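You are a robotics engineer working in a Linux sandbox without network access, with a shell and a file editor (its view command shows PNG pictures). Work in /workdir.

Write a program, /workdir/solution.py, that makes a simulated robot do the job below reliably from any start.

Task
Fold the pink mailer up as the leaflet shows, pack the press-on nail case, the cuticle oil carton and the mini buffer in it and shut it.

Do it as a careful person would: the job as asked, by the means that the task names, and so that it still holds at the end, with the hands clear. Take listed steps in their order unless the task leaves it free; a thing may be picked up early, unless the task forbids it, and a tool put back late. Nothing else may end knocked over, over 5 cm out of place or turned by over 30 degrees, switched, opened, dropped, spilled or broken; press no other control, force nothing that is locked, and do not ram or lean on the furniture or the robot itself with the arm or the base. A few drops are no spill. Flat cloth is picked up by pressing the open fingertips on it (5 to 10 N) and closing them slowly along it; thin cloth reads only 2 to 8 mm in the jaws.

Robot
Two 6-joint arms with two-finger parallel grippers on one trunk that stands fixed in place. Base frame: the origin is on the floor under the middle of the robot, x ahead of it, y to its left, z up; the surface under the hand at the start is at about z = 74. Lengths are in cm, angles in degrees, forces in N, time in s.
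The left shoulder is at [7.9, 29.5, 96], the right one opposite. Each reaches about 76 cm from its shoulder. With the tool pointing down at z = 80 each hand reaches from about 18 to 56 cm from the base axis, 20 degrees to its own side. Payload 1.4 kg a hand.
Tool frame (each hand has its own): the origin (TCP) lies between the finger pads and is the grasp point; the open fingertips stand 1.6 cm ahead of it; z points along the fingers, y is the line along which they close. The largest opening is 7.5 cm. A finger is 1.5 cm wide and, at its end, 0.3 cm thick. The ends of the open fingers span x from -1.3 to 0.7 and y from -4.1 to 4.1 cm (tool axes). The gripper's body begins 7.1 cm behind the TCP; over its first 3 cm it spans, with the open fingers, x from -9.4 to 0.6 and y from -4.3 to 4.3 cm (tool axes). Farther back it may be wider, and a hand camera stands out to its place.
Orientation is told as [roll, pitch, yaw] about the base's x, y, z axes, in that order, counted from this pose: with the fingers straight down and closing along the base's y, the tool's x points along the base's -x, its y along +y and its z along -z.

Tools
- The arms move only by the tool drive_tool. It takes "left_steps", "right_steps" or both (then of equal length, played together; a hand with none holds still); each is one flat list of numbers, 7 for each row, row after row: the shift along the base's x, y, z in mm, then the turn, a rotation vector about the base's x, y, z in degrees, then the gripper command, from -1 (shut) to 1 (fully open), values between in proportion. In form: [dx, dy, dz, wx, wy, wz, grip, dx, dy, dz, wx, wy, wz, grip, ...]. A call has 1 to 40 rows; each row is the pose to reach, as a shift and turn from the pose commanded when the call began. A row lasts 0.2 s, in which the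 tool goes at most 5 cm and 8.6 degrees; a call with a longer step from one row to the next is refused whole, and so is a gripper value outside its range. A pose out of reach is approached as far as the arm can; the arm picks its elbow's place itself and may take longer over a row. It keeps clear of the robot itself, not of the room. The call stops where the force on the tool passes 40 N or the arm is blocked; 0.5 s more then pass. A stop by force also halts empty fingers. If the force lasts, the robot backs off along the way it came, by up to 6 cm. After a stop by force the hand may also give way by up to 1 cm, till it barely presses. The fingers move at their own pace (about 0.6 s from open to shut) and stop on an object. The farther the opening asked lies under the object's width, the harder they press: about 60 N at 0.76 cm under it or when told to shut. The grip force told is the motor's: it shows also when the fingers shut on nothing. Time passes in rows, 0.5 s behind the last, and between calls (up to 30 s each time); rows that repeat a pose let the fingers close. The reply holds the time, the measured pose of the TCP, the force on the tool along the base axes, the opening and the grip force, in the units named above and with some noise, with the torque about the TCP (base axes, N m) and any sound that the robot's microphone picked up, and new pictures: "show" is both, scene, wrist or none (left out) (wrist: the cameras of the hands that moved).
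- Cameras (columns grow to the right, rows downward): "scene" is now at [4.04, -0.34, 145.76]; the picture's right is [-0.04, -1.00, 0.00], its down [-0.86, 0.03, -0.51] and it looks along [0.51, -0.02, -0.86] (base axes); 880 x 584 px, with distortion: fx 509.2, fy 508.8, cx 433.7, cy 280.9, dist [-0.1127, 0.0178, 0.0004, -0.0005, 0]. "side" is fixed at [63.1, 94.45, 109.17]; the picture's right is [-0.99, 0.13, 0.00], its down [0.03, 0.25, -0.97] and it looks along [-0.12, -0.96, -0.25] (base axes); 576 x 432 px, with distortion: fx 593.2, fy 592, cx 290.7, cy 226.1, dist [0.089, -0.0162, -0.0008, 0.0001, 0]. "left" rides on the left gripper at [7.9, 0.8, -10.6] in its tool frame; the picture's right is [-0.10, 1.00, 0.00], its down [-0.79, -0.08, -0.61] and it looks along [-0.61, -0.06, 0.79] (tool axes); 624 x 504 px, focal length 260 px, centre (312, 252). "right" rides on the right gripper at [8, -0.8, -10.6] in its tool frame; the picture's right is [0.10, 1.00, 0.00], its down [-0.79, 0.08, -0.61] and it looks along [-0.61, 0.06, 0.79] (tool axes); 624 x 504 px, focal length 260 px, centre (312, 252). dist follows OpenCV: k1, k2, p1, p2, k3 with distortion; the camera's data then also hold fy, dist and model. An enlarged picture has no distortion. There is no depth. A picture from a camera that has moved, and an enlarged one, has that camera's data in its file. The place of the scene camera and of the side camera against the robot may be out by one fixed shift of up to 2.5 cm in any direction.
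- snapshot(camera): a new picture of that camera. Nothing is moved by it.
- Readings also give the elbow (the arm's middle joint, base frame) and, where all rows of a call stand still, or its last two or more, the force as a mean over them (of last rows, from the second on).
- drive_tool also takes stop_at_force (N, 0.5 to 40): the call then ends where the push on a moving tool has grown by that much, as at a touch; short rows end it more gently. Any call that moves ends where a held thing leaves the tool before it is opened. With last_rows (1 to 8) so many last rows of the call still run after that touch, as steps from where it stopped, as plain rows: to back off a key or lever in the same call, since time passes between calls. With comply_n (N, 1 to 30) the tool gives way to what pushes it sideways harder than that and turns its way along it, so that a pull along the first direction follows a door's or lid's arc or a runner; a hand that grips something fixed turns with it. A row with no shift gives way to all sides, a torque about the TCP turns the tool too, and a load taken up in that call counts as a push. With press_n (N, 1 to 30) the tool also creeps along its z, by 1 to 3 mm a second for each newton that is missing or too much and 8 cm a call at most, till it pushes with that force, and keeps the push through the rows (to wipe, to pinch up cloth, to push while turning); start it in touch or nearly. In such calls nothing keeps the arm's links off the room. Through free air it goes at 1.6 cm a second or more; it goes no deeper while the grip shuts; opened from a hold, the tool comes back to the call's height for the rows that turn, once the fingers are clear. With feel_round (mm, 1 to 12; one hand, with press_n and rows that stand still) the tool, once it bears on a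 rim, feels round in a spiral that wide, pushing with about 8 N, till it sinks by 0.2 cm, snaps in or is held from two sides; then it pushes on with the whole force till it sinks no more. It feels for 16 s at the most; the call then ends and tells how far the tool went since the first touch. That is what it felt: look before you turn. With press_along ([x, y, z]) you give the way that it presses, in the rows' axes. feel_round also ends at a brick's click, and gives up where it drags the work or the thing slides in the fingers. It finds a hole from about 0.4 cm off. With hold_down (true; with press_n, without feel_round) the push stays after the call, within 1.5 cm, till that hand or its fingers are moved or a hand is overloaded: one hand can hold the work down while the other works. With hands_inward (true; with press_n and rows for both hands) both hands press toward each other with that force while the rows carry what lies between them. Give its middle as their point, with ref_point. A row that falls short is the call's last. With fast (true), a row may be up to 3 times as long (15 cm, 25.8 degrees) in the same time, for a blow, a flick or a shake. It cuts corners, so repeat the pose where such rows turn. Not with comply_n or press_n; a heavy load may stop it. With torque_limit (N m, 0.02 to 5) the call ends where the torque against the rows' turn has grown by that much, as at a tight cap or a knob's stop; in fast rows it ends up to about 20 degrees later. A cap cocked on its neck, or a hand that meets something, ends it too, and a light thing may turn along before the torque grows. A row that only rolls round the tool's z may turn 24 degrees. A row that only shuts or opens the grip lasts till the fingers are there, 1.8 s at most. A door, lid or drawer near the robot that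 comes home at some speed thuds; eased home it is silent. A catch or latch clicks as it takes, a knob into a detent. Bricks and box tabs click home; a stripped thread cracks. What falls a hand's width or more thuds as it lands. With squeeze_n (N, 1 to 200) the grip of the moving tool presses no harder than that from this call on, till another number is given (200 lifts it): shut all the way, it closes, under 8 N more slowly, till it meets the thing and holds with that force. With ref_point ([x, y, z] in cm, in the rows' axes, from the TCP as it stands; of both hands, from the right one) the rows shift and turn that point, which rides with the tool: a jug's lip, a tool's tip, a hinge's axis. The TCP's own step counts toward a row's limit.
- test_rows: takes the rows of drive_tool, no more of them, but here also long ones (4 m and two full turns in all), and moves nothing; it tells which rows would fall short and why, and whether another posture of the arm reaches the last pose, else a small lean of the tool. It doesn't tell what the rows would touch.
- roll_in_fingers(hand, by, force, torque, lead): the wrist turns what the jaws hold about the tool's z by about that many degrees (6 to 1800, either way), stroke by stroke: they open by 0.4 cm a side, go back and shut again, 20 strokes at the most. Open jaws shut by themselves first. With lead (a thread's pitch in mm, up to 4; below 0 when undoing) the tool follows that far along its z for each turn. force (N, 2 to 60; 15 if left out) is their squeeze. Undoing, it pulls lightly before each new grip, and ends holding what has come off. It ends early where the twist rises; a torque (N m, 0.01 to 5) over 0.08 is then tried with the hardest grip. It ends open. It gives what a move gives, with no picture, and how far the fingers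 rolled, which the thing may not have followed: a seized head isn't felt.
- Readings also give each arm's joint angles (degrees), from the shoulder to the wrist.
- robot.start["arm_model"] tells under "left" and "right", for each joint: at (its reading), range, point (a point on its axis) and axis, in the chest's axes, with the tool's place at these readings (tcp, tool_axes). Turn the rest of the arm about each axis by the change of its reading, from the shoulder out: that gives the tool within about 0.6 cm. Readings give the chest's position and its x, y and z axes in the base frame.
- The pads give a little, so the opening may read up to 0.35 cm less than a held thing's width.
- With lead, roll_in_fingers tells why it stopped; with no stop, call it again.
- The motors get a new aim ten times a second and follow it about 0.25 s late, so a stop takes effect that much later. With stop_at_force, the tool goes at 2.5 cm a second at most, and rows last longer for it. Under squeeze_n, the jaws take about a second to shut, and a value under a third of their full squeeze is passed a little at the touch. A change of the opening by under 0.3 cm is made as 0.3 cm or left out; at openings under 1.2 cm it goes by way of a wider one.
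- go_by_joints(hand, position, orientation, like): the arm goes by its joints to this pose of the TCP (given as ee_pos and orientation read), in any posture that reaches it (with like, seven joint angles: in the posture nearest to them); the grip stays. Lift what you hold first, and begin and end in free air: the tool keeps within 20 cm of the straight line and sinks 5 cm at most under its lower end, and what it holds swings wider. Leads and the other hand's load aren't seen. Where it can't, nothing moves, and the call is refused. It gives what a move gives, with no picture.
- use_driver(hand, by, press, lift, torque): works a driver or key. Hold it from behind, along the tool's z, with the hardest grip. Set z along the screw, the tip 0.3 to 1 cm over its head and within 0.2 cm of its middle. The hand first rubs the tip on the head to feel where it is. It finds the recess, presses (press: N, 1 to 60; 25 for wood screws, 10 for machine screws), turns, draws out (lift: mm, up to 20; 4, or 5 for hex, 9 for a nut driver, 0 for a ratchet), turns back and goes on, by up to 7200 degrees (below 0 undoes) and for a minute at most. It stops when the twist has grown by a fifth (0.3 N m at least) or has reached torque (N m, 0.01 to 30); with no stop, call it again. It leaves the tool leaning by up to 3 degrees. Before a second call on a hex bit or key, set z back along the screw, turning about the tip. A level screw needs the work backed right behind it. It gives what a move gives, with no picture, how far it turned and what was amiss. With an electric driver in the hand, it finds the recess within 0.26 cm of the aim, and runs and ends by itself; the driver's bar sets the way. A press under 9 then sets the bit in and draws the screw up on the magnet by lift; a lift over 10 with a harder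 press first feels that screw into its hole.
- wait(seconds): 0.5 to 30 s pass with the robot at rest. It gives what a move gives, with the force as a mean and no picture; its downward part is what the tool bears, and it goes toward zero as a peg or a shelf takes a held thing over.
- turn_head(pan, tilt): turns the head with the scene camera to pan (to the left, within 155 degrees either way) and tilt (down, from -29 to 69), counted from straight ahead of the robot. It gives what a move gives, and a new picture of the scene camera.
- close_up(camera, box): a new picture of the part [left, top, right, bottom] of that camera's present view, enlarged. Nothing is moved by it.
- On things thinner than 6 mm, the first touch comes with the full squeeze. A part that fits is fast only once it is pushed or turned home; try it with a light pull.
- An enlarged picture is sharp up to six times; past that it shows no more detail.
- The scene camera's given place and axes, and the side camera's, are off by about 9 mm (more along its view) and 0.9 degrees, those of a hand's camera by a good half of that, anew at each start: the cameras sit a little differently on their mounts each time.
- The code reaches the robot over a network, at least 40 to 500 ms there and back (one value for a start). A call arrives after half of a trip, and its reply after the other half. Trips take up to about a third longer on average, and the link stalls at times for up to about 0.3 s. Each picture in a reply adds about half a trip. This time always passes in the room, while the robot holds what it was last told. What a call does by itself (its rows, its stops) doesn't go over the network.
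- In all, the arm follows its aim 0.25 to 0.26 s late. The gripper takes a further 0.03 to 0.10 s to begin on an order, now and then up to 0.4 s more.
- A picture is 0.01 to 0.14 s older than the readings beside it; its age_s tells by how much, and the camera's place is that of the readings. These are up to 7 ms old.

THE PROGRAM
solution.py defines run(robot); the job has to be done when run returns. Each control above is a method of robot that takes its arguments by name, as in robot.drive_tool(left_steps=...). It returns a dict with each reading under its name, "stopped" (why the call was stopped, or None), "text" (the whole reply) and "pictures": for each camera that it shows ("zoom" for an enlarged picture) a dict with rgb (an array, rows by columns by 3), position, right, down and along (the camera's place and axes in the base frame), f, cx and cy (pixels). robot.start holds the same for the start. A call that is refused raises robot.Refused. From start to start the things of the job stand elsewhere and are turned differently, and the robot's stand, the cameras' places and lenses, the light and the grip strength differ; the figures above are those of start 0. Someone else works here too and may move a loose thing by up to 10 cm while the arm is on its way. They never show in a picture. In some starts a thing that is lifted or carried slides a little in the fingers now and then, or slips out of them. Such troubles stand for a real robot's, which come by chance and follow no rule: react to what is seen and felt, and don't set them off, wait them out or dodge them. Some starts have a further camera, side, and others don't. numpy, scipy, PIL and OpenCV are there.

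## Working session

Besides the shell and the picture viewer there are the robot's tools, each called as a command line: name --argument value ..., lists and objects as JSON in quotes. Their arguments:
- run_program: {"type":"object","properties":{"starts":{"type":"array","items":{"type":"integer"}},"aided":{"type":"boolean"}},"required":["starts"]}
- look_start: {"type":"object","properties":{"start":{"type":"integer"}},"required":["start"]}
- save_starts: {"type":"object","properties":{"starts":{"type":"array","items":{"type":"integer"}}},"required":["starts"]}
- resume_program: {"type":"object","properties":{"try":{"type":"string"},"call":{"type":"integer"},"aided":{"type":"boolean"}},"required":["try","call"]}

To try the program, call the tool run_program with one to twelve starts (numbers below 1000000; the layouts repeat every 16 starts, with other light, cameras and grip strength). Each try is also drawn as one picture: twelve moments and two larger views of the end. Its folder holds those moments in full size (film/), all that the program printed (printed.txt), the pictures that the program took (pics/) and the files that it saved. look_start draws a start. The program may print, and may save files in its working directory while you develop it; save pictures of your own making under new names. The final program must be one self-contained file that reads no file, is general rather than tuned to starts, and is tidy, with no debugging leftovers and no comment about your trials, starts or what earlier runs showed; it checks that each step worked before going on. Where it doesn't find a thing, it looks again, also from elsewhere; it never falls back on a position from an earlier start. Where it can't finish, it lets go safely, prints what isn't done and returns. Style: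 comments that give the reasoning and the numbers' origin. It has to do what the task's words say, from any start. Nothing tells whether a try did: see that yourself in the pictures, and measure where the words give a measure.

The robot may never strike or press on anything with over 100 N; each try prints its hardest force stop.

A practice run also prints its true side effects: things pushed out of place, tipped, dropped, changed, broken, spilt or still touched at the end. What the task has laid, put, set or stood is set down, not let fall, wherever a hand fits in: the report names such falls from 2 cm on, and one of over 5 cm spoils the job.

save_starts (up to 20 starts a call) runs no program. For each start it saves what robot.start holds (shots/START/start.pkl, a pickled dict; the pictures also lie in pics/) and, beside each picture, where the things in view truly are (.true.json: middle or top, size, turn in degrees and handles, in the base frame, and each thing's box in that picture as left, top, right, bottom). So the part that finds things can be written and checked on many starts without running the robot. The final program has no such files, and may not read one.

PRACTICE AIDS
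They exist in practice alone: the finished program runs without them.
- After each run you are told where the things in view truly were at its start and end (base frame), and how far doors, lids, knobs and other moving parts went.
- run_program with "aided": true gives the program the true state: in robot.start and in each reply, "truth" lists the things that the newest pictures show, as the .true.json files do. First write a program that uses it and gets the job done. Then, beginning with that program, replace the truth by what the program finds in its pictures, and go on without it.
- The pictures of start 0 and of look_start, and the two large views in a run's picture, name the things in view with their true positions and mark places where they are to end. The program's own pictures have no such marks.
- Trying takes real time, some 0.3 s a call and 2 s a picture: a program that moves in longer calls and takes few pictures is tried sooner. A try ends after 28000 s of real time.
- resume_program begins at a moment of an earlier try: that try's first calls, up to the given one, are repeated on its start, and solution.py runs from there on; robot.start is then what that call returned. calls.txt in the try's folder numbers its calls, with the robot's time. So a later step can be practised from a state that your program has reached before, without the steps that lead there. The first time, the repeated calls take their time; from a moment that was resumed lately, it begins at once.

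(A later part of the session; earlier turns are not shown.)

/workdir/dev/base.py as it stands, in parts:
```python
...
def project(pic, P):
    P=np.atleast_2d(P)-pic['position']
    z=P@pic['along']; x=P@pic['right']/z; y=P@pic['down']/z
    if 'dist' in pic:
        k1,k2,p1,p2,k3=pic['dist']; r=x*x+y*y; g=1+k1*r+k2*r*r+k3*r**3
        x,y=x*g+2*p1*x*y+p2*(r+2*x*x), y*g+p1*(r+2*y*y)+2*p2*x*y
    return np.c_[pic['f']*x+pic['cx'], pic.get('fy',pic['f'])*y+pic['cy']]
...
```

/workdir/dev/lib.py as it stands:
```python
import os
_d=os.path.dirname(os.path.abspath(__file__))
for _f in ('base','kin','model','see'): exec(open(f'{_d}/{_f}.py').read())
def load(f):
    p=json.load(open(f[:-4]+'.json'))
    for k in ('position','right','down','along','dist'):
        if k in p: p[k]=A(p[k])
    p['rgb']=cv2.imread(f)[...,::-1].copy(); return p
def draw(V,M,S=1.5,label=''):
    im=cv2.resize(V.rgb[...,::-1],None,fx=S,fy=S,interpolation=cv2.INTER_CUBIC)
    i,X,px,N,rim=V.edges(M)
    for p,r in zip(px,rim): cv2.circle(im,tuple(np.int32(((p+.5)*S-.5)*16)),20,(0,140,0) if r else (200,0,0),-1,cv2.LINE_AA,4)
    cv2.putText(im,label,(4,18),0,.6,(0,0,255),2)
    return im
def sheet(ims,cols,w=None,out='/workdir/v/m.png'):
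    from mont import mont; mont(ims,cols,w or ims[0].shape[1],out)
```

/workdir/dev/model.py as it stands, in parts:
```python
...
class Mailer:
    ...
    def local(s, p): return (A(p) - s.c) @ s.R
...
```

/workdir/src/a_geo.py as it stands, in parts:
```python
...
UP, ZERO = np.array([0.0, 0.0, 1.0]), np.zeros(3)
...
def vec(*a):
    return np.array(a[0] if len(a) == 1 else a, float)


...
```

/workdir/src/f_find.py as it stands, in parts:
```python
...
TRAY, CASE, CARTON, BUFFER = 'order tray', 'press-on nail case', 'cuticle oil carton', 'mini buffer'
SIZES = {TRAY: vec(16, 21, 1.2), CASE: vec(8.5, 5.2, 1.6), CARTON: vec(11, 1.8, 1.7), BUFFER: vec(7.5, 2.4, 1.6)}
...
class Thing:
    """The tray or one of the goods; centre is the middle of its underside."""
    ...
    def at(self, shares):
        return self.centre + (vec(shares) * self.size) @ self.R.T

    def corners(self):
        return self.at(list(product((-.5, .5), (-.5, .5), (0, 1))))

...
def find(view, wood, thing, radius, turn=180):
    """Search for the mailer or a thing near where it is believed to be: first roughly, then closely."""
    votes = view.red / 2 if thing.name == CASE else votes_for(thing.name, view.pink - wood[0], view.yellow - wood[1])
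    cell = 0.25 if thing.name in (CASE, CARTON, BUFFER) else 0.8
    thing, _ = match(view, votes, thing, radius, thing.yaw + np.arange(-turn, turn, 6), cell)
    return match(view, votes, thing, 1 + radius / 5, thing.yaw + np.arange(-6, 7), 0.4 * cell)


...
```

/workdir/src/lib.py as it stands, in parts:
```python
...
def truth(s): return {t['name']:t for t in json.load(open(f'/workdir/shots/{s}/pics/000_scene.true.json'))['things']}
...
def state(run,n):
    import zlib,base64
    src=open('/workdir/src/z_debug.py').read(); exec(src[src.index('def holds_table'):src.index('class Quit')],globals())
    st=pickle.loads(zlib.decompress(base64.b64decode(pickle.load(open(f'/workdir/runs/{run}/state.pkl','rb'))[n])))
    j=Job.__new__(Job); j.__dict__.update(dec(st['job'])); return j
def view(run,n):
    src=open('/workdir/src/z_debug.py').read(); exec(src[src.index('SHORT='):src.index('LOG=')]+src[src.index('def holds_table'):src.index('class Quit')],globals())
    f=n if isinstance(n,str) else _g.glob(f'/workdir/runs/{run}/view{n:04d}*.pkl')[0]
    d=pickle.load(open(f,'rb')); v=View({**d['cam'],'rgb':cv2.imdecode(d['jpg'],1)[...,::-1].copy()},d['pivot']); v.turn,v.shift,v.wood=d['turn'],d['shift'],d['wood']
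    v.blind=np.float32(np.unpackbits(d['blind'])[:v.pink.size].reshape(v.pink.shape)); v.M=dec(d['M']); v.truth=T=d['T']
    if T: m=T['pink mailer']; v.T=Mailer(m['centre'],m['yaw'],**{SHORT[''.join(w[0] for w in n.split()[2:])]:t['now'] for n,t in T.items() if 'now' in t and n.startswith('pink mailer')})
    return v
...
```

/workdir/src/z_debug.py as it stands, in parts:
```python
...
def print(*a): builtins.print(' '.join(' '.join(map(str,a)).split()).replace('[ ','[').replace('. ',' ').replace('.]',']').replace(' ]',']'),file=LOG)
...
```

```bash
cd /workdir/src; cat h_ways.py
```

```text
# ---------------------------------------------------------------- ways to handle card

SWEEP_JAWS = 3.5
ROCK = 16
EAR_BEND, FRONT_BEND = 170, 156  # as far as they go: then they spring back to about upright
SLANTS = (0, -15, 15, -30, 30, -45, 45)
GRIP_OF_TABLE = 0.65  # friction of card on the table, from the force while dragging
# Places on the free edges for a finger, clear of the thumb notch and of the tabs.
EDGE = {'front': [(u, -12.2) for u in (-4, 4)],
        **{'inner' + side: [(s * 22.85, 0)] for side, s in SIGN.items()},
        **{'wing' + side: [(s * 14, 19)] for side, s in SIGN.items()}}


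def press_on(spots, force=22, path=(), tray=None, jaws=0):
    """Fingertips stand on the mailer's base or in the tray, to hold it or to drag it along a path. Open, they can turn it too."""
    def steps(mailer, turn, spot):
        def pose(thing):
            R = thing.R @ turn
            return thing.centre + spot @ thing.R[:, :2].T + (TRAY_FLOOR if tray else CARD) * UP - R[..., 2] * TIP + corner_drop(R), R
        p, R = pose(tray or mailer)
        yield Step(p + (6 if tray else 4) * UP, R, jaws, ZERO, mailer)
        yield Step(p + UP, R, jaws, ZERO, mailer)
        yield Step(p, R, jaws, -force * UP, mailer)
        for before, state in zip(path, path[1:]):
            drag = GRIP_OF_TABLE * unit(pose(state)[0] - pose(before)[0])
            yield Step(*pose(state), jaws, force * (drag - UP), mailer if tray else state)
    R, lean = leaning((0, 15, 30, 45) if tray else (0, 11, 22, 32), 12 if jaws else 8)
    level = np.abs(R[:, 2, 1]) * jaws < 0.1
    return Way(steps, (R[level], 0.7 * (lean[level] / 32) ** 2), spots, ('table', TRAY) if tray else ('table',))


def rock_back():
    """Shut fingertips press on the raised lid. The mailer rocks about its back crease, and what lay flat leaves the table."""
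    def steps(mailer, turn, spot):
        R, rocked = mailer.R @ turn, mailer.but(base=ROCK)
        offset = corner_drop(R) - R[..., 2] * TIP
        yield Step(mailer.on('lid', spot, CARD / 2) + offset + 3 * UP, R, 0, ZERO, mailer)
        yield Step(mailer.on('lid', spot, CARD / 2) + offset, R, 0, ZERO, mailer)
        yield Step(rocked.on('lid', spot, CARD / 2) + offset, R, 0, ZERO, rocked)
    R, lean = leaning((0, 11, 22, 32))
    return Way(steps, (R, lean / 100), [(0, 19), (0, 16.5)], ('lid',))


def flip_up(name, force):
    """The outer finger's pad slides against a flat edge, bears hard on it, and carries it up by friction."""
    def steps(mailer, turn, spot):
        R, out = mailer.R @ turn, mailer.crease(name)[1]
        offset = corner_drop(R) - fingertip(R, WIDE, out) - CARD / 2 * UP
        p = mailer.on(name, spot) * (1, 1, 0) + (TABLE + CARD / 2) * UP + offset
        yield Step(p + out + 4 * UP, R, WIDE, ZERO, mailer)
        yield Step(p + out + 0.8 * UP, R, WIDE, ZERO, mailer)
        yield Step(p + out, R, WIDE, -5 * UP, mailer)
        yield Step(p, R, WIDE, -5 * UP - force * out, mailer)
        for angle, share in ((16, 1), (30, 1), (45, 0.8), (60, 0.4)):
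            state = mailer.but(**{name: angle})
            yield Step(state.on(name, spot) + offset, R, WIDE, -share * force * out, state)
    # The least lean that keeps the inner finger off the card: the edge slips sooner with more.
    return Way(steps, turns(PANELS[name][2], (6.5,), (0, -12, 12, -24, 24, -34, 34), (0, 180)), EDGE[name], ('table', name))


def bearing(mailer, name, spot, R, depth, jaws):
    """Where the TCP is when the outer finger bears on a panel's outer face, so far in from its free edge.

    While the panel is flatter than the finger, it is the edge that lies on the finger.
    """
    edge, out = mailer.on(name, spot, -CARD / 2), mailer.crease(name)[1]
    along, face = mailer.across(name)
    finger = -R[..., 2]
    return edge - depth * np.where(dot(finger, face)[..., None] > 0, finger, along) - fingertip(R, jaws, out)


def sweep_over(name, bend, length, rest, cost=0.0):
    """The outer finger goes under a raised panel, leaning, and comes upright as it pushes the panel round its level crease.

    Upright, it keeps its height however the load makes the soft wrist lag.
    """
    def steps(mailer, turn, spot):
        rest, (crease, out, up) = mailer.angle[name], mailer.crease(name)
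        jaws = SWEEP_JAWS if rest > 5 else WIDE
        mailer = mailer if rest > 5 else mailer.but(**{name: 17})
        width = dot(mailer.on(name, spot) - crease, mailer.across(name)[0])[..., None]

        def turned(angle):
            return rot(np.cross(up, out), np.interp(angle, (35, 80), (27, 0))) @ mailer.R @ turn
        R = turned(rest)
        bite = np.clip((mailer.on(name, spot)[..., 2:] - TABLE - 0.3 - corner_drop(R)[..., 2:]) / -R[..., 2:, 2], 0, 1.8)
        p, down = bearing(mailer, name, spot, R, bite, jaws), 4 * (bite < 1.8)
        yield Step(p + 2 * out + 4 * UP, R, jaws, ZERO, mailer)
        yield Step(p + 2 * out, R, jaws, -down * UP, mailer)
        # A low edge stays on the finger by friction, which takes a push toward the crease.
        stick = np.interp(rest, (22, 35), (6, 0))
        yield Step(p + 0.1 * UP, R, jaws, -stick * out * (rest > 5), mailer)
        for angle in [a for a in (25, 45, 65, 85, 110, 132, 152) if mailer.angle[name] + 7 < a < bend - 10] + [bend]:
            state, depth = mailer.but(**{name: angle}), np.interp(angle, (110, 132), (2, 1.4))
            along, face = state.across(name)
            # The push is that for a soft crease: too much would send the finger up and over the edge.
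            push = 0.7 * face * crease_torque(length, angle, rest) / (width - depth * (angle > 80)) - along * np.interp(angle, (35, 80), (stick, 0))
            opening = np.interp(angle, (17, 65), (jaws, SWEEP_JAWS))
            yield Step(bearing(state, name, spot, turned(angle), depth, opening), turned(angle), opening, push, state)
    # Under a low edge there is no room for a slanting fingertip.
    tilts, twists = ((0, -15, 15), (0, 180)) if rest < 20 else ((0, -18, 18, -32, 32), (0, 180, 20, -20, 160, 200))
    return Way(steps, turns(PANELS[name][2], (6, 15, -3), tilts, twists), EDGE[name], ('table', name), cost=cost)


def roll_over(side):
    """The inner finger carries a side flap up and over; the outer one comes down behind the outer wall and backs it."""
    outer, top, inner = wall_creases(side)

    def steps(mailer, turn, spot):
        out, mailer, rest = mailer.crease(outer)[1], mailer.but(back=90), (mailer.angle[outer], mailer.angle[top] + mailer.angle[inner])
        # Angles of the outer wall and of the two creases of its top together, as equally stiff creases share a push.
        stages = np.clip([(6, 10), (25, 25), (45, 42), (68, 58), (84, 75), (88, 100), (90, 125), (90, 150)], np.minimum(rest, (90, 125)), None)
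        for k, (wall, fold) in enumerate(np.unique(stages, axis=0)):
            state, slope = mailer.but(**{outer: wall, top: fold / 2, inner: fold / 2, 'fear' + side: 90, 'bear' + side: 90}), wall + fold
            R = rot(np.cross(UP, out), np.interp(slope, (50, 125), (34, 0))) @ mailer.R @ turn
            # It ends off the middle, so that the finger's heel is clear of the walls.
            v = np.interp(slope, (16, 160), (0, 2)) * turn[..., 1, :1]
            edge, (along, face) = state.on(inner, spot + v * (0, 1), -CARD / 2), state.across(inner)
            tip = edge - np.where(dot(R[..., 2], face)[..., None] < 0, -(2.0 if k == 0 else 2.8) * R[..., 2] - 0.6 * out, 1.9 * along - 0.15 * out)
            jaws = 0 if slope < 130 else min(WIDE, dot(state.crease(top)[0] - state.on(inner, (SIGN[side] * 21, 0)), out) + np.interp(fold, (100, 150), (3, 0.6)))
            p = tip - fingertip(R, jaws, -out)
            if k == 0:
                start = p + (2.5 * out if slope < 110 else 1.5 * UP)
                yield Step(start + 4 * UP, R, jaws, ZERO, mailer)
                yield Step(start, R, jaws, ZERO, mailer)
            yield Step(p, R, jaws, face * crease_torque(11, fold / 2) / 4.2 * (fold < 120), state)
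        # The tabs only reach their slots when the fingers squeeze close to them.
        state = mailer.but(**{outer: 90, top: 90, inner: 90})
        yield Step(state.on(outer, (SIGN[side] * 11.3, 0) + v * (0, 1), 0.35) - TIP * R[..., 2], R, 2.6, ZERO, state)
    return Way(steps, turns(PANELS[outer][2], (0,), (0, -15, 15, -28, 28), (0, 180)), EDGE[inner], ('table', outer, top, inner, 'fear' + side, 'bear' + side))


def swing_in(name):
    """Shut fingers reach down beside an ear whose wall is held upright, and push it right round its crease."""
    wall, radii = PANELS[name][0], BALLS[:FINGER_BALLS, 3]
    (s, _), (_, t) = PANELS[name][2], PANELS[wall][2]

    def against(state, R, spot):
        """The TCP's place when the fingers, which widen upward, touch the ear."""
        p = state.on(name, spot[..., :2]) - TIP * R[..., 2]
        outside, over = state.beside(name, p[..., None, :] + BALLS[:FINGER_BALLS, :3] @ np.swapaxes(R, -1, -2))
        return p - np.where(outside < radii / 2, over + radii + CARD / 2, 0).max(-1)[..., None] * state.across(name)[1]

    def steps(mailer, turn, spot):
        mailer, rest = mailer if mailer.angle[wall] > 70 else mailer.but(**{wall: 86}), mailer.angle[name]
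        for angle in np.linspace(rest, EAR_BEND, 2 + int((EAR_BEND - rest) / 20)):
            state = mailer.but(**{name: angle})
            # The third number of a spot tells how far the hand rolls along with the ear.
            R, face = mailer.R @ turn @ spin(spot[..., 2:] * s * t * np.interp(angle, (20, 150), (0, 1)) * UP), state.across(name)[1]
            p = against(state, R, spot)
            if angle == rest:
                yield Step(p - 1.6 * face - 6 * R[..., 2], R, 0, ZERO, mailer)
                yield Step(p - 1.6 * face, R, 0, ZERO, mailer)
            yield Step(p, R, 0, 0.8 * crease_torque(5.65, angle, rest) / 3.8 * face, state)
    R, lean = leaning((0, 14, 28, 42))
    heel = atan2(t * R[:, 1, 0], -s * R[:, 0, 0])
    keep, spots = np.abs(heel + 25) < 90, [(s * 13.5, t * 8.8, roll) for roll in (0, 45, 90)]
    return Way(steps, (R[keep], (lean / 40 + np.abs(heel + 15) / 120)[keep]), spots, (name, wall), cost=(0, 0.15, 0.4))


def pinch(mailer, name, turn, spot):
    """The pose of a hand whose fingertips reach to a spot of a panel; turn is given in the panel's frame."""
    R = mailer.frame(name)[0] @ turn
    return mailer.on(name, spot, 0.35 * name.startswith('outer')) - TIP * R[..., 2], R


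def in_plane(out, slants):
    """Tool axes, in a panel's frame, that come over its edge on one side and close on its faces, and their cost."""
    out = vec(*out, 0)
    slant, side = vec(list(product(slants, (1, -1)))).T
    return spin(np.outer(slant, UP)) @ axes(-out + 0 * side[:, None], np.outer(side, np.cross(UP, out))), np.abs(slant) / 100


def take_wall(name, spots, path=()):
    """An upright wall is pinched from above, to keep it and the mailer in place or to slide them along a path."""
    def steps(mailer, turn, spot):
        # A crease that is bent a little farther springs back, but one that is opened stays open.
        mailer = mailer.but(**{name: np.clip(92, mailer.angle[name], mailer.angle[name] + 8 * (name in HANDLES))})
        p, R = pinch(mailer, name, turn, spot)
        yield Step(p - 6 * R[..., 2], R, 3, ZERO, mailer)
        yield Step(p, R, 3, ZERO, mailer)
        yield Step(p, R, 0, ZERO, mailer)
        for state in path:
            state = mailer.moved(state.centre, state.yaw)
            yield Step(*pinch(state, name, turn, spot), 0, -2 * UP, state)
    layers = [layer + name[-1] for layer in ('top', 'inner', 'fear', 'bear') if name.startswith('outer')]
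    return Way(steps, in_plane(PANELS[name][2], SLANTS), spots, layers, name)


def take_ear(side):
    """A back ear is pinched and set upright together with its wall, which also holds the mailer."""
    name = 'bear' + side

    def steps(mailer, turn, spot):
        mailer = mailer.but(**{name: mailer.angle[name] + 4})
        p, R = pinch(mailer, name, turn, spot)
        yield Step(p - 5 * R[..., 2], R, 2.6, ZERO, mailer)
        yield Step(p, R, 2.6, ZERO, mailer)
        for k in (0, 0.5, 1):
            state = mailer.but(back=(1 - k) * mailer.angle['back'] + k * 90)
            yield Step(*pinch(state, name, turn, spot), 0, -k * np.interp(state.angle[name], (0, 80), (3, 10)) * UP, state)
    return Way(steps, in_plane((0, 1), range(-72, 73, 6)), [(SIGN[side] * u, 8.3) for u in (12.4, 13, 13.6)], ('fear' + side,), name)


def carry(name, out, slants, spots, goals, askew=0):
    """A panel is pinched and taken through goals, each a few angles of the creases that it hangs on."""
    def steps(mailer, turn, spot):
        before, mailer = mailer, mailer.but(**{name: mailer.angle[name] + askew})
        p, R = pinch(mailer, name, turn, spot)
        yield Step(p - 5.5 * R[..., 2], R, 4.5 + abs(askew) / 10, ZERO, before)
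        yield Step(p, R, 4.5 + abs(askew) / 10, ZERO, before)
        yield Step(p, R, 0, ZERO, mailer)
        for goal in goals:
            for k in (1 / 3, 1 / 2, 1):
                mailer = mailer.but(**{n: (1 - k) * mailer.angle[n] + k * a for n, a in goal.items()})
                yield Step(*pinch(mailer, name, turn, spot), 0, ZERO, mailer)
    return Way(steps, in_plane(out, slants), spots, pinched=name)


def hem(name):
    """Open jaws slide over a rim of the lid. One finger lays the flap over, and then they squeeze the fold flat."""
    out = vec(PANELS[name][2])

    def steps(mailer, turn, spot):
        R, rest = mailer.frame('lid')[0] @ turn, mailer.angle[name]
        for away, over, jaws, flap in ((4.8, 0.5, 5, rest), (2.3, 0.5, 5, rest), (-1, 0.5, 5, 112), (-1.7, 1.2, 3.6, 122), (-3, 1.2, 3.2, 137),
                                       (-3.1, 0.3, 0, 172), (-2.7, 2.7, WIDE, 96), (3.3, 2.7, WIDE, 96)):
            push = -5 * mailer.crease(name)[1] * (away < 0 < jaws < WIDE)
            yield Step(mailer.on('lid', spot + away * out, over) - TIP * R[..., 2], R, jaws, push, mailer.but(**{name: flap}))
    spots = [(u, 23.6) for u in (-3, 0, 3)] if name == 'tuck' else [(8.73 * out[0], 18.5)]
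    return Way(steps, in_plane(out, SLANTS), spots, (name, 'lid'))


def press_top(side, force):
    """Shut fingertips stand on a finished side wall."""
    def steps(mailer, turn, spot):
        R = mailer.R @ turn
        p = mailer.on('base', spot, 6.3 + CARD / 2) - R[..., 2] * TIP + corner_drop(R)
        yield Step(p + 3 * UP, R, 0, ZERO, mailer)
        yield Step(p + UP, R, 0, ZERO, mailer)
        yield Step(p, R, 0, -force * UP, mailer)
    return Way(steps, turns((SIGN[side], 0), (0, 15), (0, -15, 15, -30, 30), range(0, 360, 30)), [(SIGN[side] * 9.47, 0)],
               [layer + side for layer in ('outer', 'top', 'inner', 'fear', 'bear', 'wing')])


def astride(state, turn, lean, jaws, depth, force):
    """Jaws astride the ridge between lid and tuck flap, with the rear fingertip on the lid so far from that ridge."""
    R = rot(-state.u, lean) @ state.R @ turn
    return Step(state.on('lid', (0, 23.6 - depth), -CARD / 2) - fingertip(R, jaws, state.v), R, jaws, force * state.across('lid')[1], state)


def tuck_in():
    """One finger lowers the lid, and the other keeps the tuck flap bent so that it passes inside the front wall."""
    def steps(mailer, turn, spot):
        rest = mailer.angle['lid']
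        for k, lid in enumerate(np.linspace(rest, max(rest, 45), 5)):
            lean, tuck = np.interp(lid, (-30, 45), (42, 0)), mailer.angle['tuck'] + 3 * k
            # By the law of sines, both fingertips touch at this depth.
            scale = 4.4 / cos(lid + lean)
            step = astride(mailer.but(lid=lid, tuck=tuck), turn, lean, scale * sin(tuck) + CARD, scale * sin(tuck + lid + lean - 90), min(k, 2))
            if k == 0:
                yield step._replace(p=step.p - 6 * step.R[..., 2])
                yield step._replace(p=step.p - 2 * step.R[..., 2])
            yield step
        # From here on the fingertips stick where they are: the jaws' opening sets the flap, and the tool turns with the lid.
        on_flap, on_lid = np.reshape(spot, (-1, 2))[0]
        along, across = on_lid + on_flap * cos(122), on_flap * sin(122)
        for lid in (48, 56, 63, 69):
            yield astride(mailer.but(lid=lid, tuck=126), turn, 90 - lid - atan2(across, along), np.hypot(along, across) + CARD, on_lid, 3)
        for lid, lean, force in ((76, -16, 3), (82, -5, 4), (91, 6, 8)):
            yield astride(mailer.but(lid=lid, tuck=178 - lid), turn, lean, on_lid + 0.6, on_lid, force)
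    return Way(steps, turns((0, 1), (0,), (0, -15, 15, -28, 28), (0, 180)), [(4.4, 5.2)], ('tuck', 'lid', 'front'))


def z_fold(bend, wing, lid):
    """The right wing, pinched, carries the lid's crease round the back wall's arc while the lid keeps its slope.

    A pinch slips at about 0.8 N m, so it is as near to that crease as the wing's shape allows.
    """
    def steps(mailer, turn, spot):
        p, R = pinch(mailer, 'wingR', turn, spot)
        yield Step(p - 5.5 * R[..., 2], R, 3.5, ZERO, mailer)
        yield Step(p, R, 3.5, ZERO, mailer)
        rest, first = mailer.angle['back'], mailer.angle['back'] + mailer.angle['lid']
        for back in np.linspace(rest, bend, 8):
            slope = np.interp(back, (rest, bend), (first, lid))
            state = mailer.but(back=back, lid=slope - back, wingR=np.interp(back, (rest, rest + 30), (mailer.angle['wingR'], wing)))
            force = (crease_torque(19, back, rest) + crease_torque(17.5, max(back - slope, 0))) / 6.3
            yield Step(*pinch(state, 'wingR', turn, spot), 0, force * state.across('back')[1], state)
    return Way(steps, in_plane((1, 0), SLANTS), [(9.9, 15)], ('lid', 'table'), 'wingR', abs(wing - 92) / 60 + abs(lid - 40) / 60)


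def pick_and_put(thing, goals=()):
    """Goods are taken by their long sides and set down at one of the goals, each a place and a turn in the mailer."""
    width, wide = thing.size[1], min(WIDE, thing.size[1] + 2.8)

    def steps(mailer, turn, spot):
        def pose(centre, Q, lean, jaws):
            R = Q @ spin(lean[..., None] * vec(1, 0, 0)) @ turn
            return centre + (0.25 + np.abs(R[..., 2:, 1]) * jaws / 2) * UP + corner_drop(R) - TIP * R[..., 2], R
        p, R = pose(thing.centre, thing.R, spot[..., 0], wide)
        yield Step(p + 7 * UP, R, wide, ZERO, mailer)
        yield Step(p + 2.5 * UP, R, wide, ZERO, mailer)
        yield Step(p, R, wide, ZERO, mailer)
        yield Step(*pose(thing.centre, thing.R, spot[..., 0], width), width, ZERO, mailer)
        if goals:
            p, R = pose(mailer.on('base', spot[..., 2:4], CARD / 2), mailer.R @ spin(spot[..., 4:] * UP), spot[..., 1], width)
            yield Step(p + 7.7 * UP, R, width, ZERO, mailer)
            yield Step(p + 3 * UP, R, width + 0.9, ZERO, mailer)
            yield Step(p, R, width + 0.9, ZERO, mailer)
    # Jaws that lean across the thing still have to meet both its sides: one may be 0.9 cm higher than the other.
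    most = atan2(0.9, width)
    spots = vec([(a, b, *goal) for a, b, goal in product((0, -most, most), (0, -16, 16), goals or [()])])
    cost = np.abs(spots[:, 0]) / most * 0.7 + np.abs(spots[:, 1]) / 50
    return Way(steps, turns((0, 1), (0,), (0, -15, 15, -30, 30), (0, 180)), spots, ('table', *SIZES), cost=cost)


HANDLES = {'wingR': [(10.6, 18.5)], 'wingL': [(-10.6, 18.5)], 'front': [(u, -8.6) for u in (-6.5, -4, 4, 6.5)]}
ON_LID = {side: press_on(list(product(s * vec(-5, -1, 3), (10, 15, 19)))) for side, s in SIGN.items()}
BY_BACK = press_on(list(product((0, 2, 4, 6), (-2,))))
BY_FRONT = press_on(list(product((-3, 0, 3), (0, 2.5))), 17)
AT_SIDE = {side: take_wall('outer' + side, [(s * 12.6, v) for v in (-2, 0, 2)]) for side, s in SIGN.items()}
AT_FRONT = take_wall('front', HANDLES['front'])
AT_EAR = {side: take_ear(side) for side in SIGN}
Z_FOLDS = [z_fold(140, wing, lid) for wing in (94, 80) for lid in (24, 38)]
BEND_TUCK = carry('tuck', (0, 1), SLANTS, [(u, 25.6) for u in (-4, 0, 4)], [{'lid': -85, 'tuck': 140}, {'lid': -55, 'tuck': 78}], 25)


# ---------------------------------------------------------------- where to work

def apart(pose, other):
    """How far poses (x, y, yaw) are from each other; 4 degrees count as a centimetre."""
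    off = vec(pose) - other
    return np.hypot(norm(off[..., :2]), wrap(off[..., 2]) / 4)


def handles(mailer):
    """The panels by which the mailer can be slid and turned."""
    return ['front'] if mailer.angle['front'] > 55 else [name for name in ('wingR', 'wingL') if mailer.angle[name] > 55]


class Slides:
    """The poses within the hands' reach to which the mailer can be slid without touching anything, and the ways there."""

    GRID = np.stack(np.meshgrid(np.arange(22, 56, 1.5), np.arange(-33, 13, 1.5), np.arange(-200, -44, 5), indexing='ij'), -1)
    POSES, NODES = GRID.reshape(-1, 3), np.arange(GRID.size // 3).reshape(GRID.shape[:3])

    def __init__(self, space, mailer):
        self.mailer, self.first = mailer, np.argmin(apart(mailer.pose, self.POSES))
        self.room = self.clearances(space).ravel()
        a = self.NODES[1:-1, 1:-1, 1:-1].ravel()
        a, b = np.repeat(a, 27), (a[:, None] + self.NODES[:3, :3, :3].ravel() - self.NODES[1, 1, 1]).ravel()
        free = np.minimum(self.room[a], self.room[b]) > min(0.3, self.room[self.first] - 0.1)
        a, b = a[free], b[free]
        cost = apart(self.POSES[a], self.POSES[b]) * (1 + 2 * (worry(self.room[a]) + worry(self.room[b])) ** 2)
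        self.before = csgraph.dijkstra(csr_matrix((cost, (a, b)), (len(self.room),) * 2), False, self.first, True)[1]

    def clearances(self, space):
        """Flat card passes under the robot's chest, and raised card over the tray. The base may jut over the table's edge."""
        table, X = space.table, self.mailer.local(self.mailer.rims())
        ground, things = table.map.points(), [thing for thing in space.things.values() if self.mailer.gap('base', thing.centre) > 1]
        maps = np.stack([np.min([table.free] + [thing.gap(ground) for thing in things], 0),
                         np.minimum(table.free, ground[..., 0] - CHEST[1][0]), table.inside + 4.5])
        kinds = [X[X[:, 2] < 4], X[X[:, 2] > 3], self.mailer.local(self.mailer.outline('base'))]
        places = np.pad(self.GRID[:, :, :1, :2], ((0, 0), (0, 0), (0, 0), (0, 1)))
        return np.stack([np.min([table.map.read(image, places + points @ rot(UP, yaw).T).min(-1) for image, points in zip(maps, kinds) if len(points)], 0)
                         for yaw in self.GRID[0, 0, :, 2]], -1)

    def state(self, pose):
        return self.mailer.moved(pose, pose[2])

    def stands(self, home):
        nodes = self.NODES[::2, ::2, ::2].ravel()
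        poses = self.POSES[nodes[(self.before[nodes] >= 0) & (self.room[nodes] > 1)]]
        return map(self.state, poses[np.argsort(apart(home, poses))[:90]])

    def path(self, goal):
        nodes = [np.argmin(apart(goal.pose, self.POSES) + 99 * (self.before < 0))]
        while self.before[nodes[0]] >= 0:
            nodes.insert(0, self.before[nodes[0]])
        poses = self.POSES[nodes]
        poses[1:-1] = (poses[:-2] + 2 * poses[1:-1] + poses[2:]) / 4
        return [self.mailer, *map(self.state, poses[:0:-2][::-1])]


def best_stand(space, mailer, home, works, inertia=0.5):
    """A score and a pose near home with room for all works, or else for the first ones.

    A work is the angles that it starts from, its ways and its holds.
    """
    def score(state, bonus, floor):
        bonus, room = bonus - 0.035 * apart(home, state.pose), enough
        for k, (angles, ways, holds) in enumerate(hardest_first):
            if room + bonus > floor:
                plan = choose(space, state.but(**angles), ways, holds)
                room = min(room, plan.room if plan else -2)
                if room + bonus <= floor:
                    hardest_first.insert(0, hardest_first.pop(k))
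        return room + bonus - 5 * (room < 0.2)
    hardest_first, enough = list(works), 1.3
    best = score(mailer, inertia, -np.inf), mailer
    for state in Slides(space, mailer).stands(home) if best[0] < enough else ():
        best = max(best, (score(state, 0, best[0]), state), key=lambda pair: pair[0])
    return best if best[0] > -2 or len(works) == 1 else best_stand(space, mailer, home, works[:(len(works) + 1) // 2], inertia)


def plan_slide(space, mailer, goal):
    """The grip that slides the mailer to a goal, or as far toward it as one grip reaches. A handle is better than friction."""
    path = Slides(space, mailer).path(goal)
    force, jaws = (22, WIDE) if abs(wrap(goal.yaw - mailer.yaw)) > 5 else (12, 0)
    for by_handle, share in product((True, False), (1, 0.75, 0.5, 0.3)):
        part = path[:1 + int(np.ceil(share * (len(path) - 1)))]
        ways = ([take_wall(name, HANDLES[name], part) for name in handles(mailer)] if by_handle
                else [press_on(list(product((-5, 0, 5), (-3, 3, 9)[:2 + (mailer.angle['back'] < 7)])), force, part, jaws=jaws)])
        plan = choose(space, mailer, ways, [])
        if plan and plan.room > 0.4:
            return plan
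    raise Failed('no hand can slide the mailer to where there is room')
```

```bash
cd /workdir/src; cat lib.py; ./lg 113_start2; ls ../runs/113_start2 | tr '\n' ' '
```

```text
import glob as _g, json, os, sys, time, pickle
for _f in sorted(_g.glob('/workdir/src/[a-p]_*.py')): exec(compile(open(_f).read(), _f, 'exec'))
np.set_printoptions(precision=2, suppress=True, linewidth=200)
def load(f):
    p=json.load(open(f[:-4]+'.json'))
    for k in ('position','right','down','along','dist'):
        if k in p: p[k]=vec(p[k])
    p['rgb']=cv2.imread(f)[...,::-1].copy(); return p
def sheet(ims,cols,w=None,out='/workdir/v/m.png'):
    sys.path.append('/workdir/dev'); from mont import mont; mont(ims,cols,w or ims[0].shape[1],out)
def why(S,M,way,top=3,hands=HANDS):
    steps=list(way.steps(M,way.turn,way.spot))
    for h in hands:
        rows=[]
        for i in range(len(way.turn)):
            c={}
            for k,st in enumerate(steps):
                X,r,m=body(h,st.p[i],st.R[i],st.jaws); q=ik(h,st.p[i],st.R[i])[0]; lim=np.minimum(q-RANGES[:,0],RANGES[:,1]-q)
                d={('J%d'%(lim.argmin()+1) if lim.min()<=m+1e-6 else 'reach'):((m-3)/5,'')}
                off=np.maximum(CHEST[0]-X,X-CHEST[1])
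                G={'chest':norm(np.maximum(off,0))+np.minimum(off.max(-1),0),'table':X[:,2]-TABLE+way.allowance('table')}
                G.update({'thing%d'%n:t.gap(X) for n,t in enumerate([S.table,*S.things.values()])})
                G.update({n:(st.mailer.gap(n,X)+way.allowance(n)-r)*WORTH+r for n in PANELS if st.mailer.outline(n)[:,2].max()>TABLE+.5})
                for n,g in G.items(): b=(g-r).argmin(); d[n]=((g-r)[b],str(BALLS[b,:3].round()).replace('. ',' ') if b<len(BALLS) else 'arm')
                for n,(v,b) in d.items():
                    if n not in c or v<c[n][0]: c[n]=(v,k,b)
            w=sorted(c.items(),key=lambda e:e[1][0])[:3]; rows.append((w[0][1][0],i,w))
        for v,i,w in sorted(rows,key=lambda e:-e[0])[:top]:
            R=M.R.T@steps[1].R[i]; print('  ',h[0],i,'z',R[:,2].round(1),'x',R[:,0].round(1),way.spot[i],*[f'{n} {a:.1f}@{k}{b}' for n,(a,k,b) in w])
def top(p,z=74):
    X,Y=np.meshgrid(np.arange(105,10,-1/2),np.arange(62,-72,-1/2),indexing='ij')
    m=project(p,np.stack([X,Y,0*X+z],-1).reshape(-1,3)).reshape(*X.shape,2)
    return lambda im:cv2.remap(im,np.float32(m),None,1)
def shot(s,cam='scene',run=102): return load(sorted(_g.glob(f'/workdir/runs/{run}_start{s}/pics/*{cam}.png'))[-1])
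def truth(s): return {t['name']:t for t in json.load(open(f'/workdir/shots/{s}/pics/000_scene.true.json'))['things']}
SET=(0,1,2,3,4,5,6,7,8,11,12,14)
def headview(p):
    v=View(p); cv2.fillPoly(v.blind,[np.int32(project(p,vec([(18,y,85.4) for y in range(-45,46,5)]+[(0,45,85.4),(0,-45,85.4)])))],1); return v
def survey(s):
    v=headview(shot(s)); w=v.wood=wood_colour(v); M,q=find(v,w,Mailer((45,-5),0),40); M,f=fit(v,M,turn=.6,shift=1.5,place=9,yaw=9)
    tray,qt=find(v,w,Thing(TRAY,vec(55,5,TABLE),0),40,90); return v,M,tray,Table(v,w,M,tray),(q,f,qt)

def state(run,n):
    import zlib,base64
    src=open('/workdir/src/z_debug.py').read(); exec(src[src.index('def holds_table'):src.index('class Quit')],globals())
    st=pickle.loads(zlib.decompress(base64.b64decode(pickle.load(open(f'/workdir/runs/{run}/state.pkl','rb'))[n])))
    j=Job.__new__(Job); j.__dict__.update(dec(st['job'])); return j
def view(run,n):
    src=open('/workdir/src/z_debug.py').read(); exec(src[src.index('SHORT='):src.index('LOG=')]+src[src.index('def holds_table'):src.index('class Quit')],globals())
    f=n if isinstance(n,str) else _g.glob(f'/workdir/runs/{run}/view{n:04d}*.pkl')[0]
    d=pickle.load(open(f,'rb')); v=View({**d['cam'],'rgb':cv2.imdecode(d['jpg'],1)[...,::-1].copy()},d['pivot']); v.turn,v.shift,v.wood=d['turn'],d['shift'],d['wood']
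    v.blind=np.float32(np.unpackbits(d['blind'])[:v.pink.size].reshape(v.pink.shape)); v.M=dec(d['M']); v.truth=T=d['T']
    if T: m=T['pink mailer']; v.T=Mailer(m['centre'],m['yaw'],**{SHORT[''.join(w[0] for w in n.split()[2:])]:t['now'] for n,t in T.items() if 'now' in t and n.startswith('pink mailer')})
    return v
def draw(v,M):
    im=v.rgb[...,::-1].copy(); im[v.blind>0]=im[v.blind>0]*.7; i,X,px,N,rim,*_=v.edges(M)
    for p,r in zip(px,rim): cv2.circle(im,tuple(np.int32(p*16)),20,(0,140,0) if r else (200,0,0),-1,cv2.LINE_AA,4)
    return im
def tabim(v,tab):
    im=np.uint8(np.dstack([tab.map.of(v,v.rgb[...,k]) for k in (2,1,0)])); im[tab.free<0,2]=255; im[tab.inside<0]//=2; return im[::-1,::-1][20:215].copy()
== 449 pack the press-on nail case 0s
451 stock topR~90/82 innerR~90/97 fearL~103/90 topL~73/84 innerL~73/95 {back=89 lid=-63 fearR=90 bearR=90 topR=82 innerR=97 fearL=90 topL=84 innerL=95
455 goods tray[-38.3 9 0]31 case[-41.4 14 0.4]31 e[-0.4 0 0]0 carton[-37.6 7.9 0.4]31 e[-0.3 -0.1 0]0 buffer[-34.7 3.2 0.4]32 e[-0.2 -0.1 0]1
455 PLAN pick_and_put 1.0 l [0 16 -2.8 1.5 0] z[0.5 0.2 -0.8] x[-0.9 0.1 -0.5]
457 look_at True 0.5
459 look_at True 0.6
469 look l 0.1 topR~90/82 innerR~90/97 fearL~103/90 topL~73/84 innerL~73/95 
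479 stock topR~90/82 innerR~90/97 fearL~104/90 topL~72/84 innerL~73/95 
486 goods tray[-38.5 10.4 0]30 carton[-37.6 8.6 0.4]31 e[-0.5 -0.2 0]1 buffer[-34.7 3.9 0.4]31 e[-0.4 -0.2 0]1 case[-1.4 1.3 0.4]3 e[-0.2 0.1 0.1]1
== 486 pack the cuticle oil carton 92s
488 look r 0.8 front~90/90 topR~90/82 innerR~90/97 fearL~104/90 topL~72/84 innerL~73/95 
492 grip front 0.2
498 stock topR~90/82 innerR~90/97 {x=38.1 y=-9.7 yaw=-91}
498 PLAN pick_and_put 1.7 l [0 16 -2 -3.1 180] z[0.5 -0.2 -0.8] x[-0.9 -0.1 -0.5]
500 look_at False 0.0
Trying to pack the cuticle oil carton: the cuticle oil carton is not where it was.
509 stock topR~90/82 innerR~90/97 
== 509 pack the press-on nail case 145s
511 stock topR~90/82 innerR~90/97 
515 goods tray[-33.5 7.9 0]48 case[-1.5 1.5 0.4]3 e[-0 0.1 0.1]1 carton[-32.3 6.9 0.4]47 e[-0.3 0.1 0]0 buffer[-28.2 3.2 0.4]47 e[-0.2 0 0]0
== 515 pack the cuticle oil carton 153s
515 PLAN pick_and_put 1.7 l [0 16 -2 -3.1 180] z[0.5 -0.2 -0.8] x[-0.9 -0.1 -0.5]
517 look_at True 0.4
519 look_at True 0.5
529 look l 0.4 topR~90/82 innerR~90/97 
538 stock topR~90/82 innerR~90/97 
Trying to pack the cuticle oil carton: the cuticle oil carton is not to be seen.
545 stock topR~90/82 innerR~90/97 
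== 545 pack the press-on nail case 229s
547 stock topR~90/82 innerR~90/97 
Trying to pack the press-on nail case: the cuticle oil carton is not to be seen.
554 stock topR~90/82 innerR~90/97 
556 stock topR~90/82 innerR~90/97 
Not done: pack the press-on nail case, pack the cuticle oil carton, pack the mini buffer, put the tray back, fold the tuck flap, shut the lid.
calls.txt film film.png fit0451h.jpg fit0455h.jpg fit0469.jpg fit0479h.jpg fit0486h.jpg fit0488.jpg fit0498h.jpg fit0509h.jpg fit0511h.jpg fit0515h.jpg fit0529.jpg fit0538h.jpg fit0545h.jpg fit0547h.jpg fit0554h.jpg fit0556h.jpg log.txt pics printed.txt solution.py state.pkl trace.txt view0450h.pkl view0451h.pkl view0452h.pkl view0453h.pkl view0454h.pkl view0455h.pkl view0457l.pkl view0459l.pkl view0469l.pkl view0478h.pkl view0479h.pkl view0480h.pkl view0481h.pkl view0482h.pkl view0483h.pkl view0484h.pkl view0485h.pkl view0486h.pkl view0488r.pkl view0497h.pkl view0498h.pkl view0500l.pkl view0508h.pkl view0509h.pkl view0510h.pkl view0511h.pkl view0512h.pkl view0513h.pkl view0514h.pkl view0515h.pkl view0517l.pkl view0519l.pkl view0529l.pkl view0537h.pkl view0538h.pkl view0539h.pkl view0540h.pkl view0541h.pkl view0542h.pkl view0543h.pkl view0544h.pkl view0545h.pkl view0546h.pkl view0547h.pkl view0548h.pkl view0549h.pkl view0550h.pkl view0551h.pkl view0552h.pkl view0553h.pkl view0554h.pkl view0555h.pkl view0556h.pkl 
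```

```bash
cd /workdir/src; cat > t.py <<'E'
from lib import *
ims=[]
for n,name in ((459,CASE),(469,CASE),(519,CARTON),(529,CARTON)):
    v=view('113_start2',n); t=v.truth[name]; th=Thing(name,vec(t['centre'])-SIZES[name]*UP/2,t['yaw'])
    print(n,t['centre'],t['yaw'],t.get('tilt'),'tcp',v.pivot,'local',v.T.local(th.centre), v.M.local(v.pivot))
    im=v.rgb[...,::-1].copy()
    for p in project(v.camera,th.corners()): cv2.circle(im,tuple(np.int32(p)),3,(0,0,255),-1)
    ims.append(im)
sheet(ims,2)
E
python3 t.py; ./tr 113_start2 456 476
```

```text
459 [50.2, 27.5, 75.2] -43.0 0 tcp [49.07 28.4  78.57] local [-41.56  14.14   0.4 ] [-42.45  13.5    4.57]
469 [48.5, -14.2, 83.3] -70.0 17 tcp [ 47.46 -11.74  84.33] local [-1.72  1.7   8.5 ] [-4.2   1.21 10.33]
519 [46.0, 22.5, 75.2] -44.0 0 tcp [44.84 23.43 78.48] local [-32.33   7.34   0.35] [-33.13   6.02   4.48]
529 [35.3, -9.0, 82.5] -92.0 13 tcp [35.49 -6.69 83.97] local [-0.65 -2.81  7.65] [-2.83 -2.76  9.97]
456 l tip[-41.6 14.1 7.6] lag[0.2 -0.1 0.4] [0 -0 -0] push[0 0 0] F[0 1 2] o7.51
458 l tip[-41.8 13.9 3.2] lag[0.3 0.1 0.3] [0 -0 -0] push[0 0 0] F[-1 0 3] o7.51
460 l tip[-41.6 14.1 3] lag[0.1 -0.1 0.4] [-0 -0 0] push[0 0 0] F[1 7 -2] o7.51
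461 l tip[-41.6 13.8 3.3] lag[0.3 0.1 0.5] [0 -1 -0] push[0 0 0] F[2 7 -3] o7.51
462 l tip[-41.5 13.6 3.3] lag[0.3 0.5 0.7] [1 -1 -0] push[0 0 0] F[-0 -2 -4] o7.51
463 l tip[-41.8 12.9 0.5] lag[0.4 1 0.4] [2 -1 -0] push[0 0 -4] F[0 -2 9] o7.51
464 l tip[-41.8 13 0.8] lag[0.4 1 0.1] [2 -1 -0] push[0 0 0] F[-1 -2 7] o7.51
465 l tip[-41.6 13.8 0.9] lag[0.2 0.2 0.1] [0 -0 -0] push[0 0 0] F[1 -1 4] o5.27
466 l tip[-41.8 13.5 2.9] lag[0.2 0.3 0.7] [1 -1 0] push[0 0 0] F[1 -1 -4] o5.27
467 l tip[-18.4 -0.8 4.2] lag[0.2 0.2 0.3] [0 -0 -0] push[0 0 0] F[0 2 2] o5.27
468 l tip[-3.4 1.6 9] lag[0.6 -0.1 0.3] [-0 -1 -0] push[0 0 0] F[-13 -5 -2] o5.27
470 l tip[-3.1 1.2 9.1] lag[0.3 0.3 0.2] [0 -0 0] push[0 0 0] F[-13 -7 -0] o5.27
471 l tip[-2.8 1.2 4.6] lag[0 0.3 -0] [0 0 0] push[0 0 0] F[1 0 3] o5.27
472 l tip[-3 1.4 4.2] lag[0.3 0.4 0.3] [0 -1 0] push[0 0 0] F[-12 -8 0] o5.27
473 l tip[-3 1.4 4.4] lag[0.4 0.5 0.4] [0 -1 1] push[0 0 0] F[-10 -7 -0] o5.27
474 l tip[-3.3 1.3 1.5] lag[0.7 0.5 0.3] [1 -1 0] push[0 0 -2] F[-0 -1 7] o5.27
475 l tip[-3.2 1.8 1.7] lag[0.6 0.1 0.1] [0 -1 -0] push[0 0 -2] F[-3 -3 5] o6.26
476 l tip[-3.8 1.3 8.2] lag[0.6 0 1.3] [0 -1 -0] push[0 0 0] F[-1 0 -3] o6.26
```

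View /workdir/v/m.png

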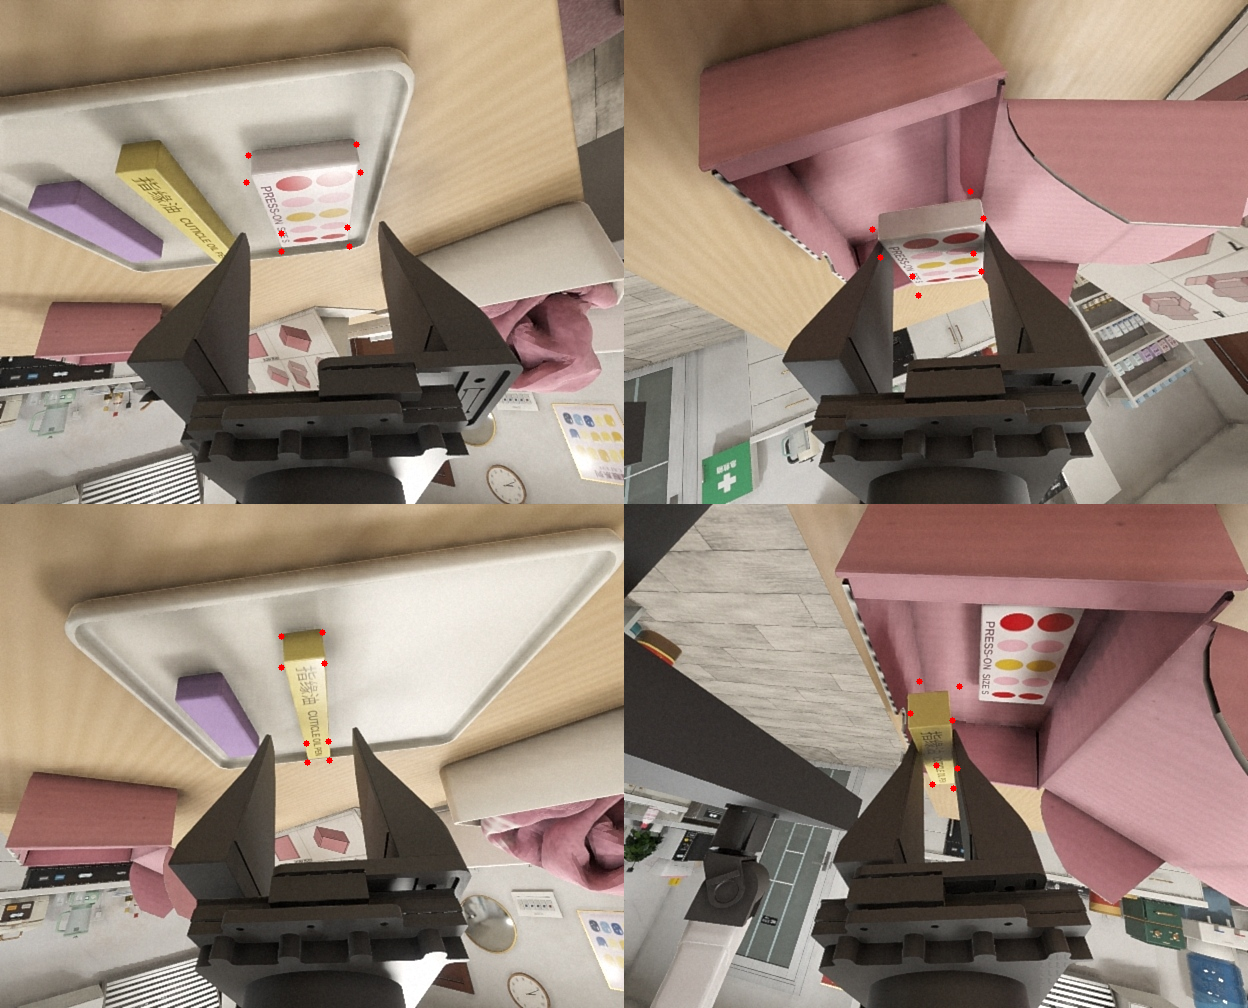

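```bash
cd /workdir/src; cat > t.py <<'E'
from lib import *
j=state('113_start2',515); w=j.woods['left']; print(w,j.wood)
ims=[]
for n in (457,459,500,517,519,529):
    v=view('113_start2',n); 
    for name in (CARTON,BUFFER):
        t=v.truth[name]; th=Thing(name,vec(t['centre'])-SIZES[name]*UP/2,t['yaw'])
        px=np.int32(project(v.camera,th.at([(a,b,1) for a in (-.4,-.2,0,.2,.4) for b in (0.3,)]+[(0,1.2,0),(0,-1.2,0)]))).clip(0,500)
        print(n,name[:5],(v.pink-w[0])[px[:,1],px[:,0]],(v.yellow-w[1])[px[:,1],px[:,0]],find(v,w,th,3,12)[1])
v=view('113_start2',529); px=np.int32([[330,150],[400,50],[550,300],[300,130]]); print((v.pink-w[0])[px[:,1],px[:,0]],(v.yellow-w[1])[px[:,1],px[:,0]])
E
python3 t.py
```

```text
[np.float32(-0.09374197), np.float32(0.35746926)] [np.float32(-0.082752444), np.float32(0.3683763)]
457 cutic [-0.29 -0.32 -0.29 -0.25 -0.06  0.05 -0.25] [ 0.26  0.26  0.26  0.2  -0.05 -0.23  0.11] 0.8616803884506226
457 mini  [ 0.49  0.51  0.52  0.49  0.47 -0.07  0.41] [-0.35 -0.33 -0.34 -0.32 -0.32 -0.08 -0.39] 0.793324887752533
459 cutic [-0.25 -0.27 -0.25 -0.22  0.03  0.04 -0.27] [ 0.15  0.15  0.12  0.08 -0.15 -0.23  0.16] 0.6499171853065491
459 mini  [0.42 0.4  0.41 0.39 0.39 0.03 0.41] [-0.39 -0.39 -0.4  -0.39 -0.39 -0.2  -0.4 ] 0.7702413201332092
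500 cutic [0.04 0.07 0.05 0.06 0.04 0.06 0.06] [-0.24 -0.27 -0.24 -0.24 -0.21 -0.27 -0.27] 0.15708184242248535
500 mini  [0.43 0.42 0.42 0.43 0.27 0.06 0.08] [-0.39 -0.38 -0.38 -0.37 -0.34 -0.27 -0.27] 0.8110145330429077
517 cutic [0.04 0.06 0.06 0.06 0.02 0.08 0.06] [-0.24 -0.25 -0.24 -0.26 -0.19 -0.27 -0.27] 0.2408483475446701
517 mini  [0.41 0.42 0.43 0.44 0.25 0.08 0.07] [-0.38 -0.38 -0.37 -0.37 -0.32 -0.26 -0.26] 0.8171983957290649
519 cutic [-0.   -0.1  -0.15 -0.18 -0.16  0.08  0.07] [-0.19 -0.07  0.    0.04  0.01 -0.28 -0.26] 0.5465619564056396
519 mini  [0.43 0.43 0.42 0.41 0.35 0.07 0.08] [-0.39 -0.4  -0.4  -0.39 -0.38 -0.25 -0.28] 0.6579352617263794
529 cutic [-0.23 -0.03 -0.2  -0.16 -0.06  0.58 -0.17] [ 0.2  -0.04  0.08 -0.   -0.03  0.07  0.21] 0.1821984499692917
529 mini  [0.07 0.09 0.06 0.11 0.02 0.08 0.1 ] [-0.3  -0.3  -0.27 -0.28 -0.21 -0.25 -0.27] 0.0
[0.35 0.45 0.35 0.42] [-0.14  0.14 -0.14 -0.07]
```

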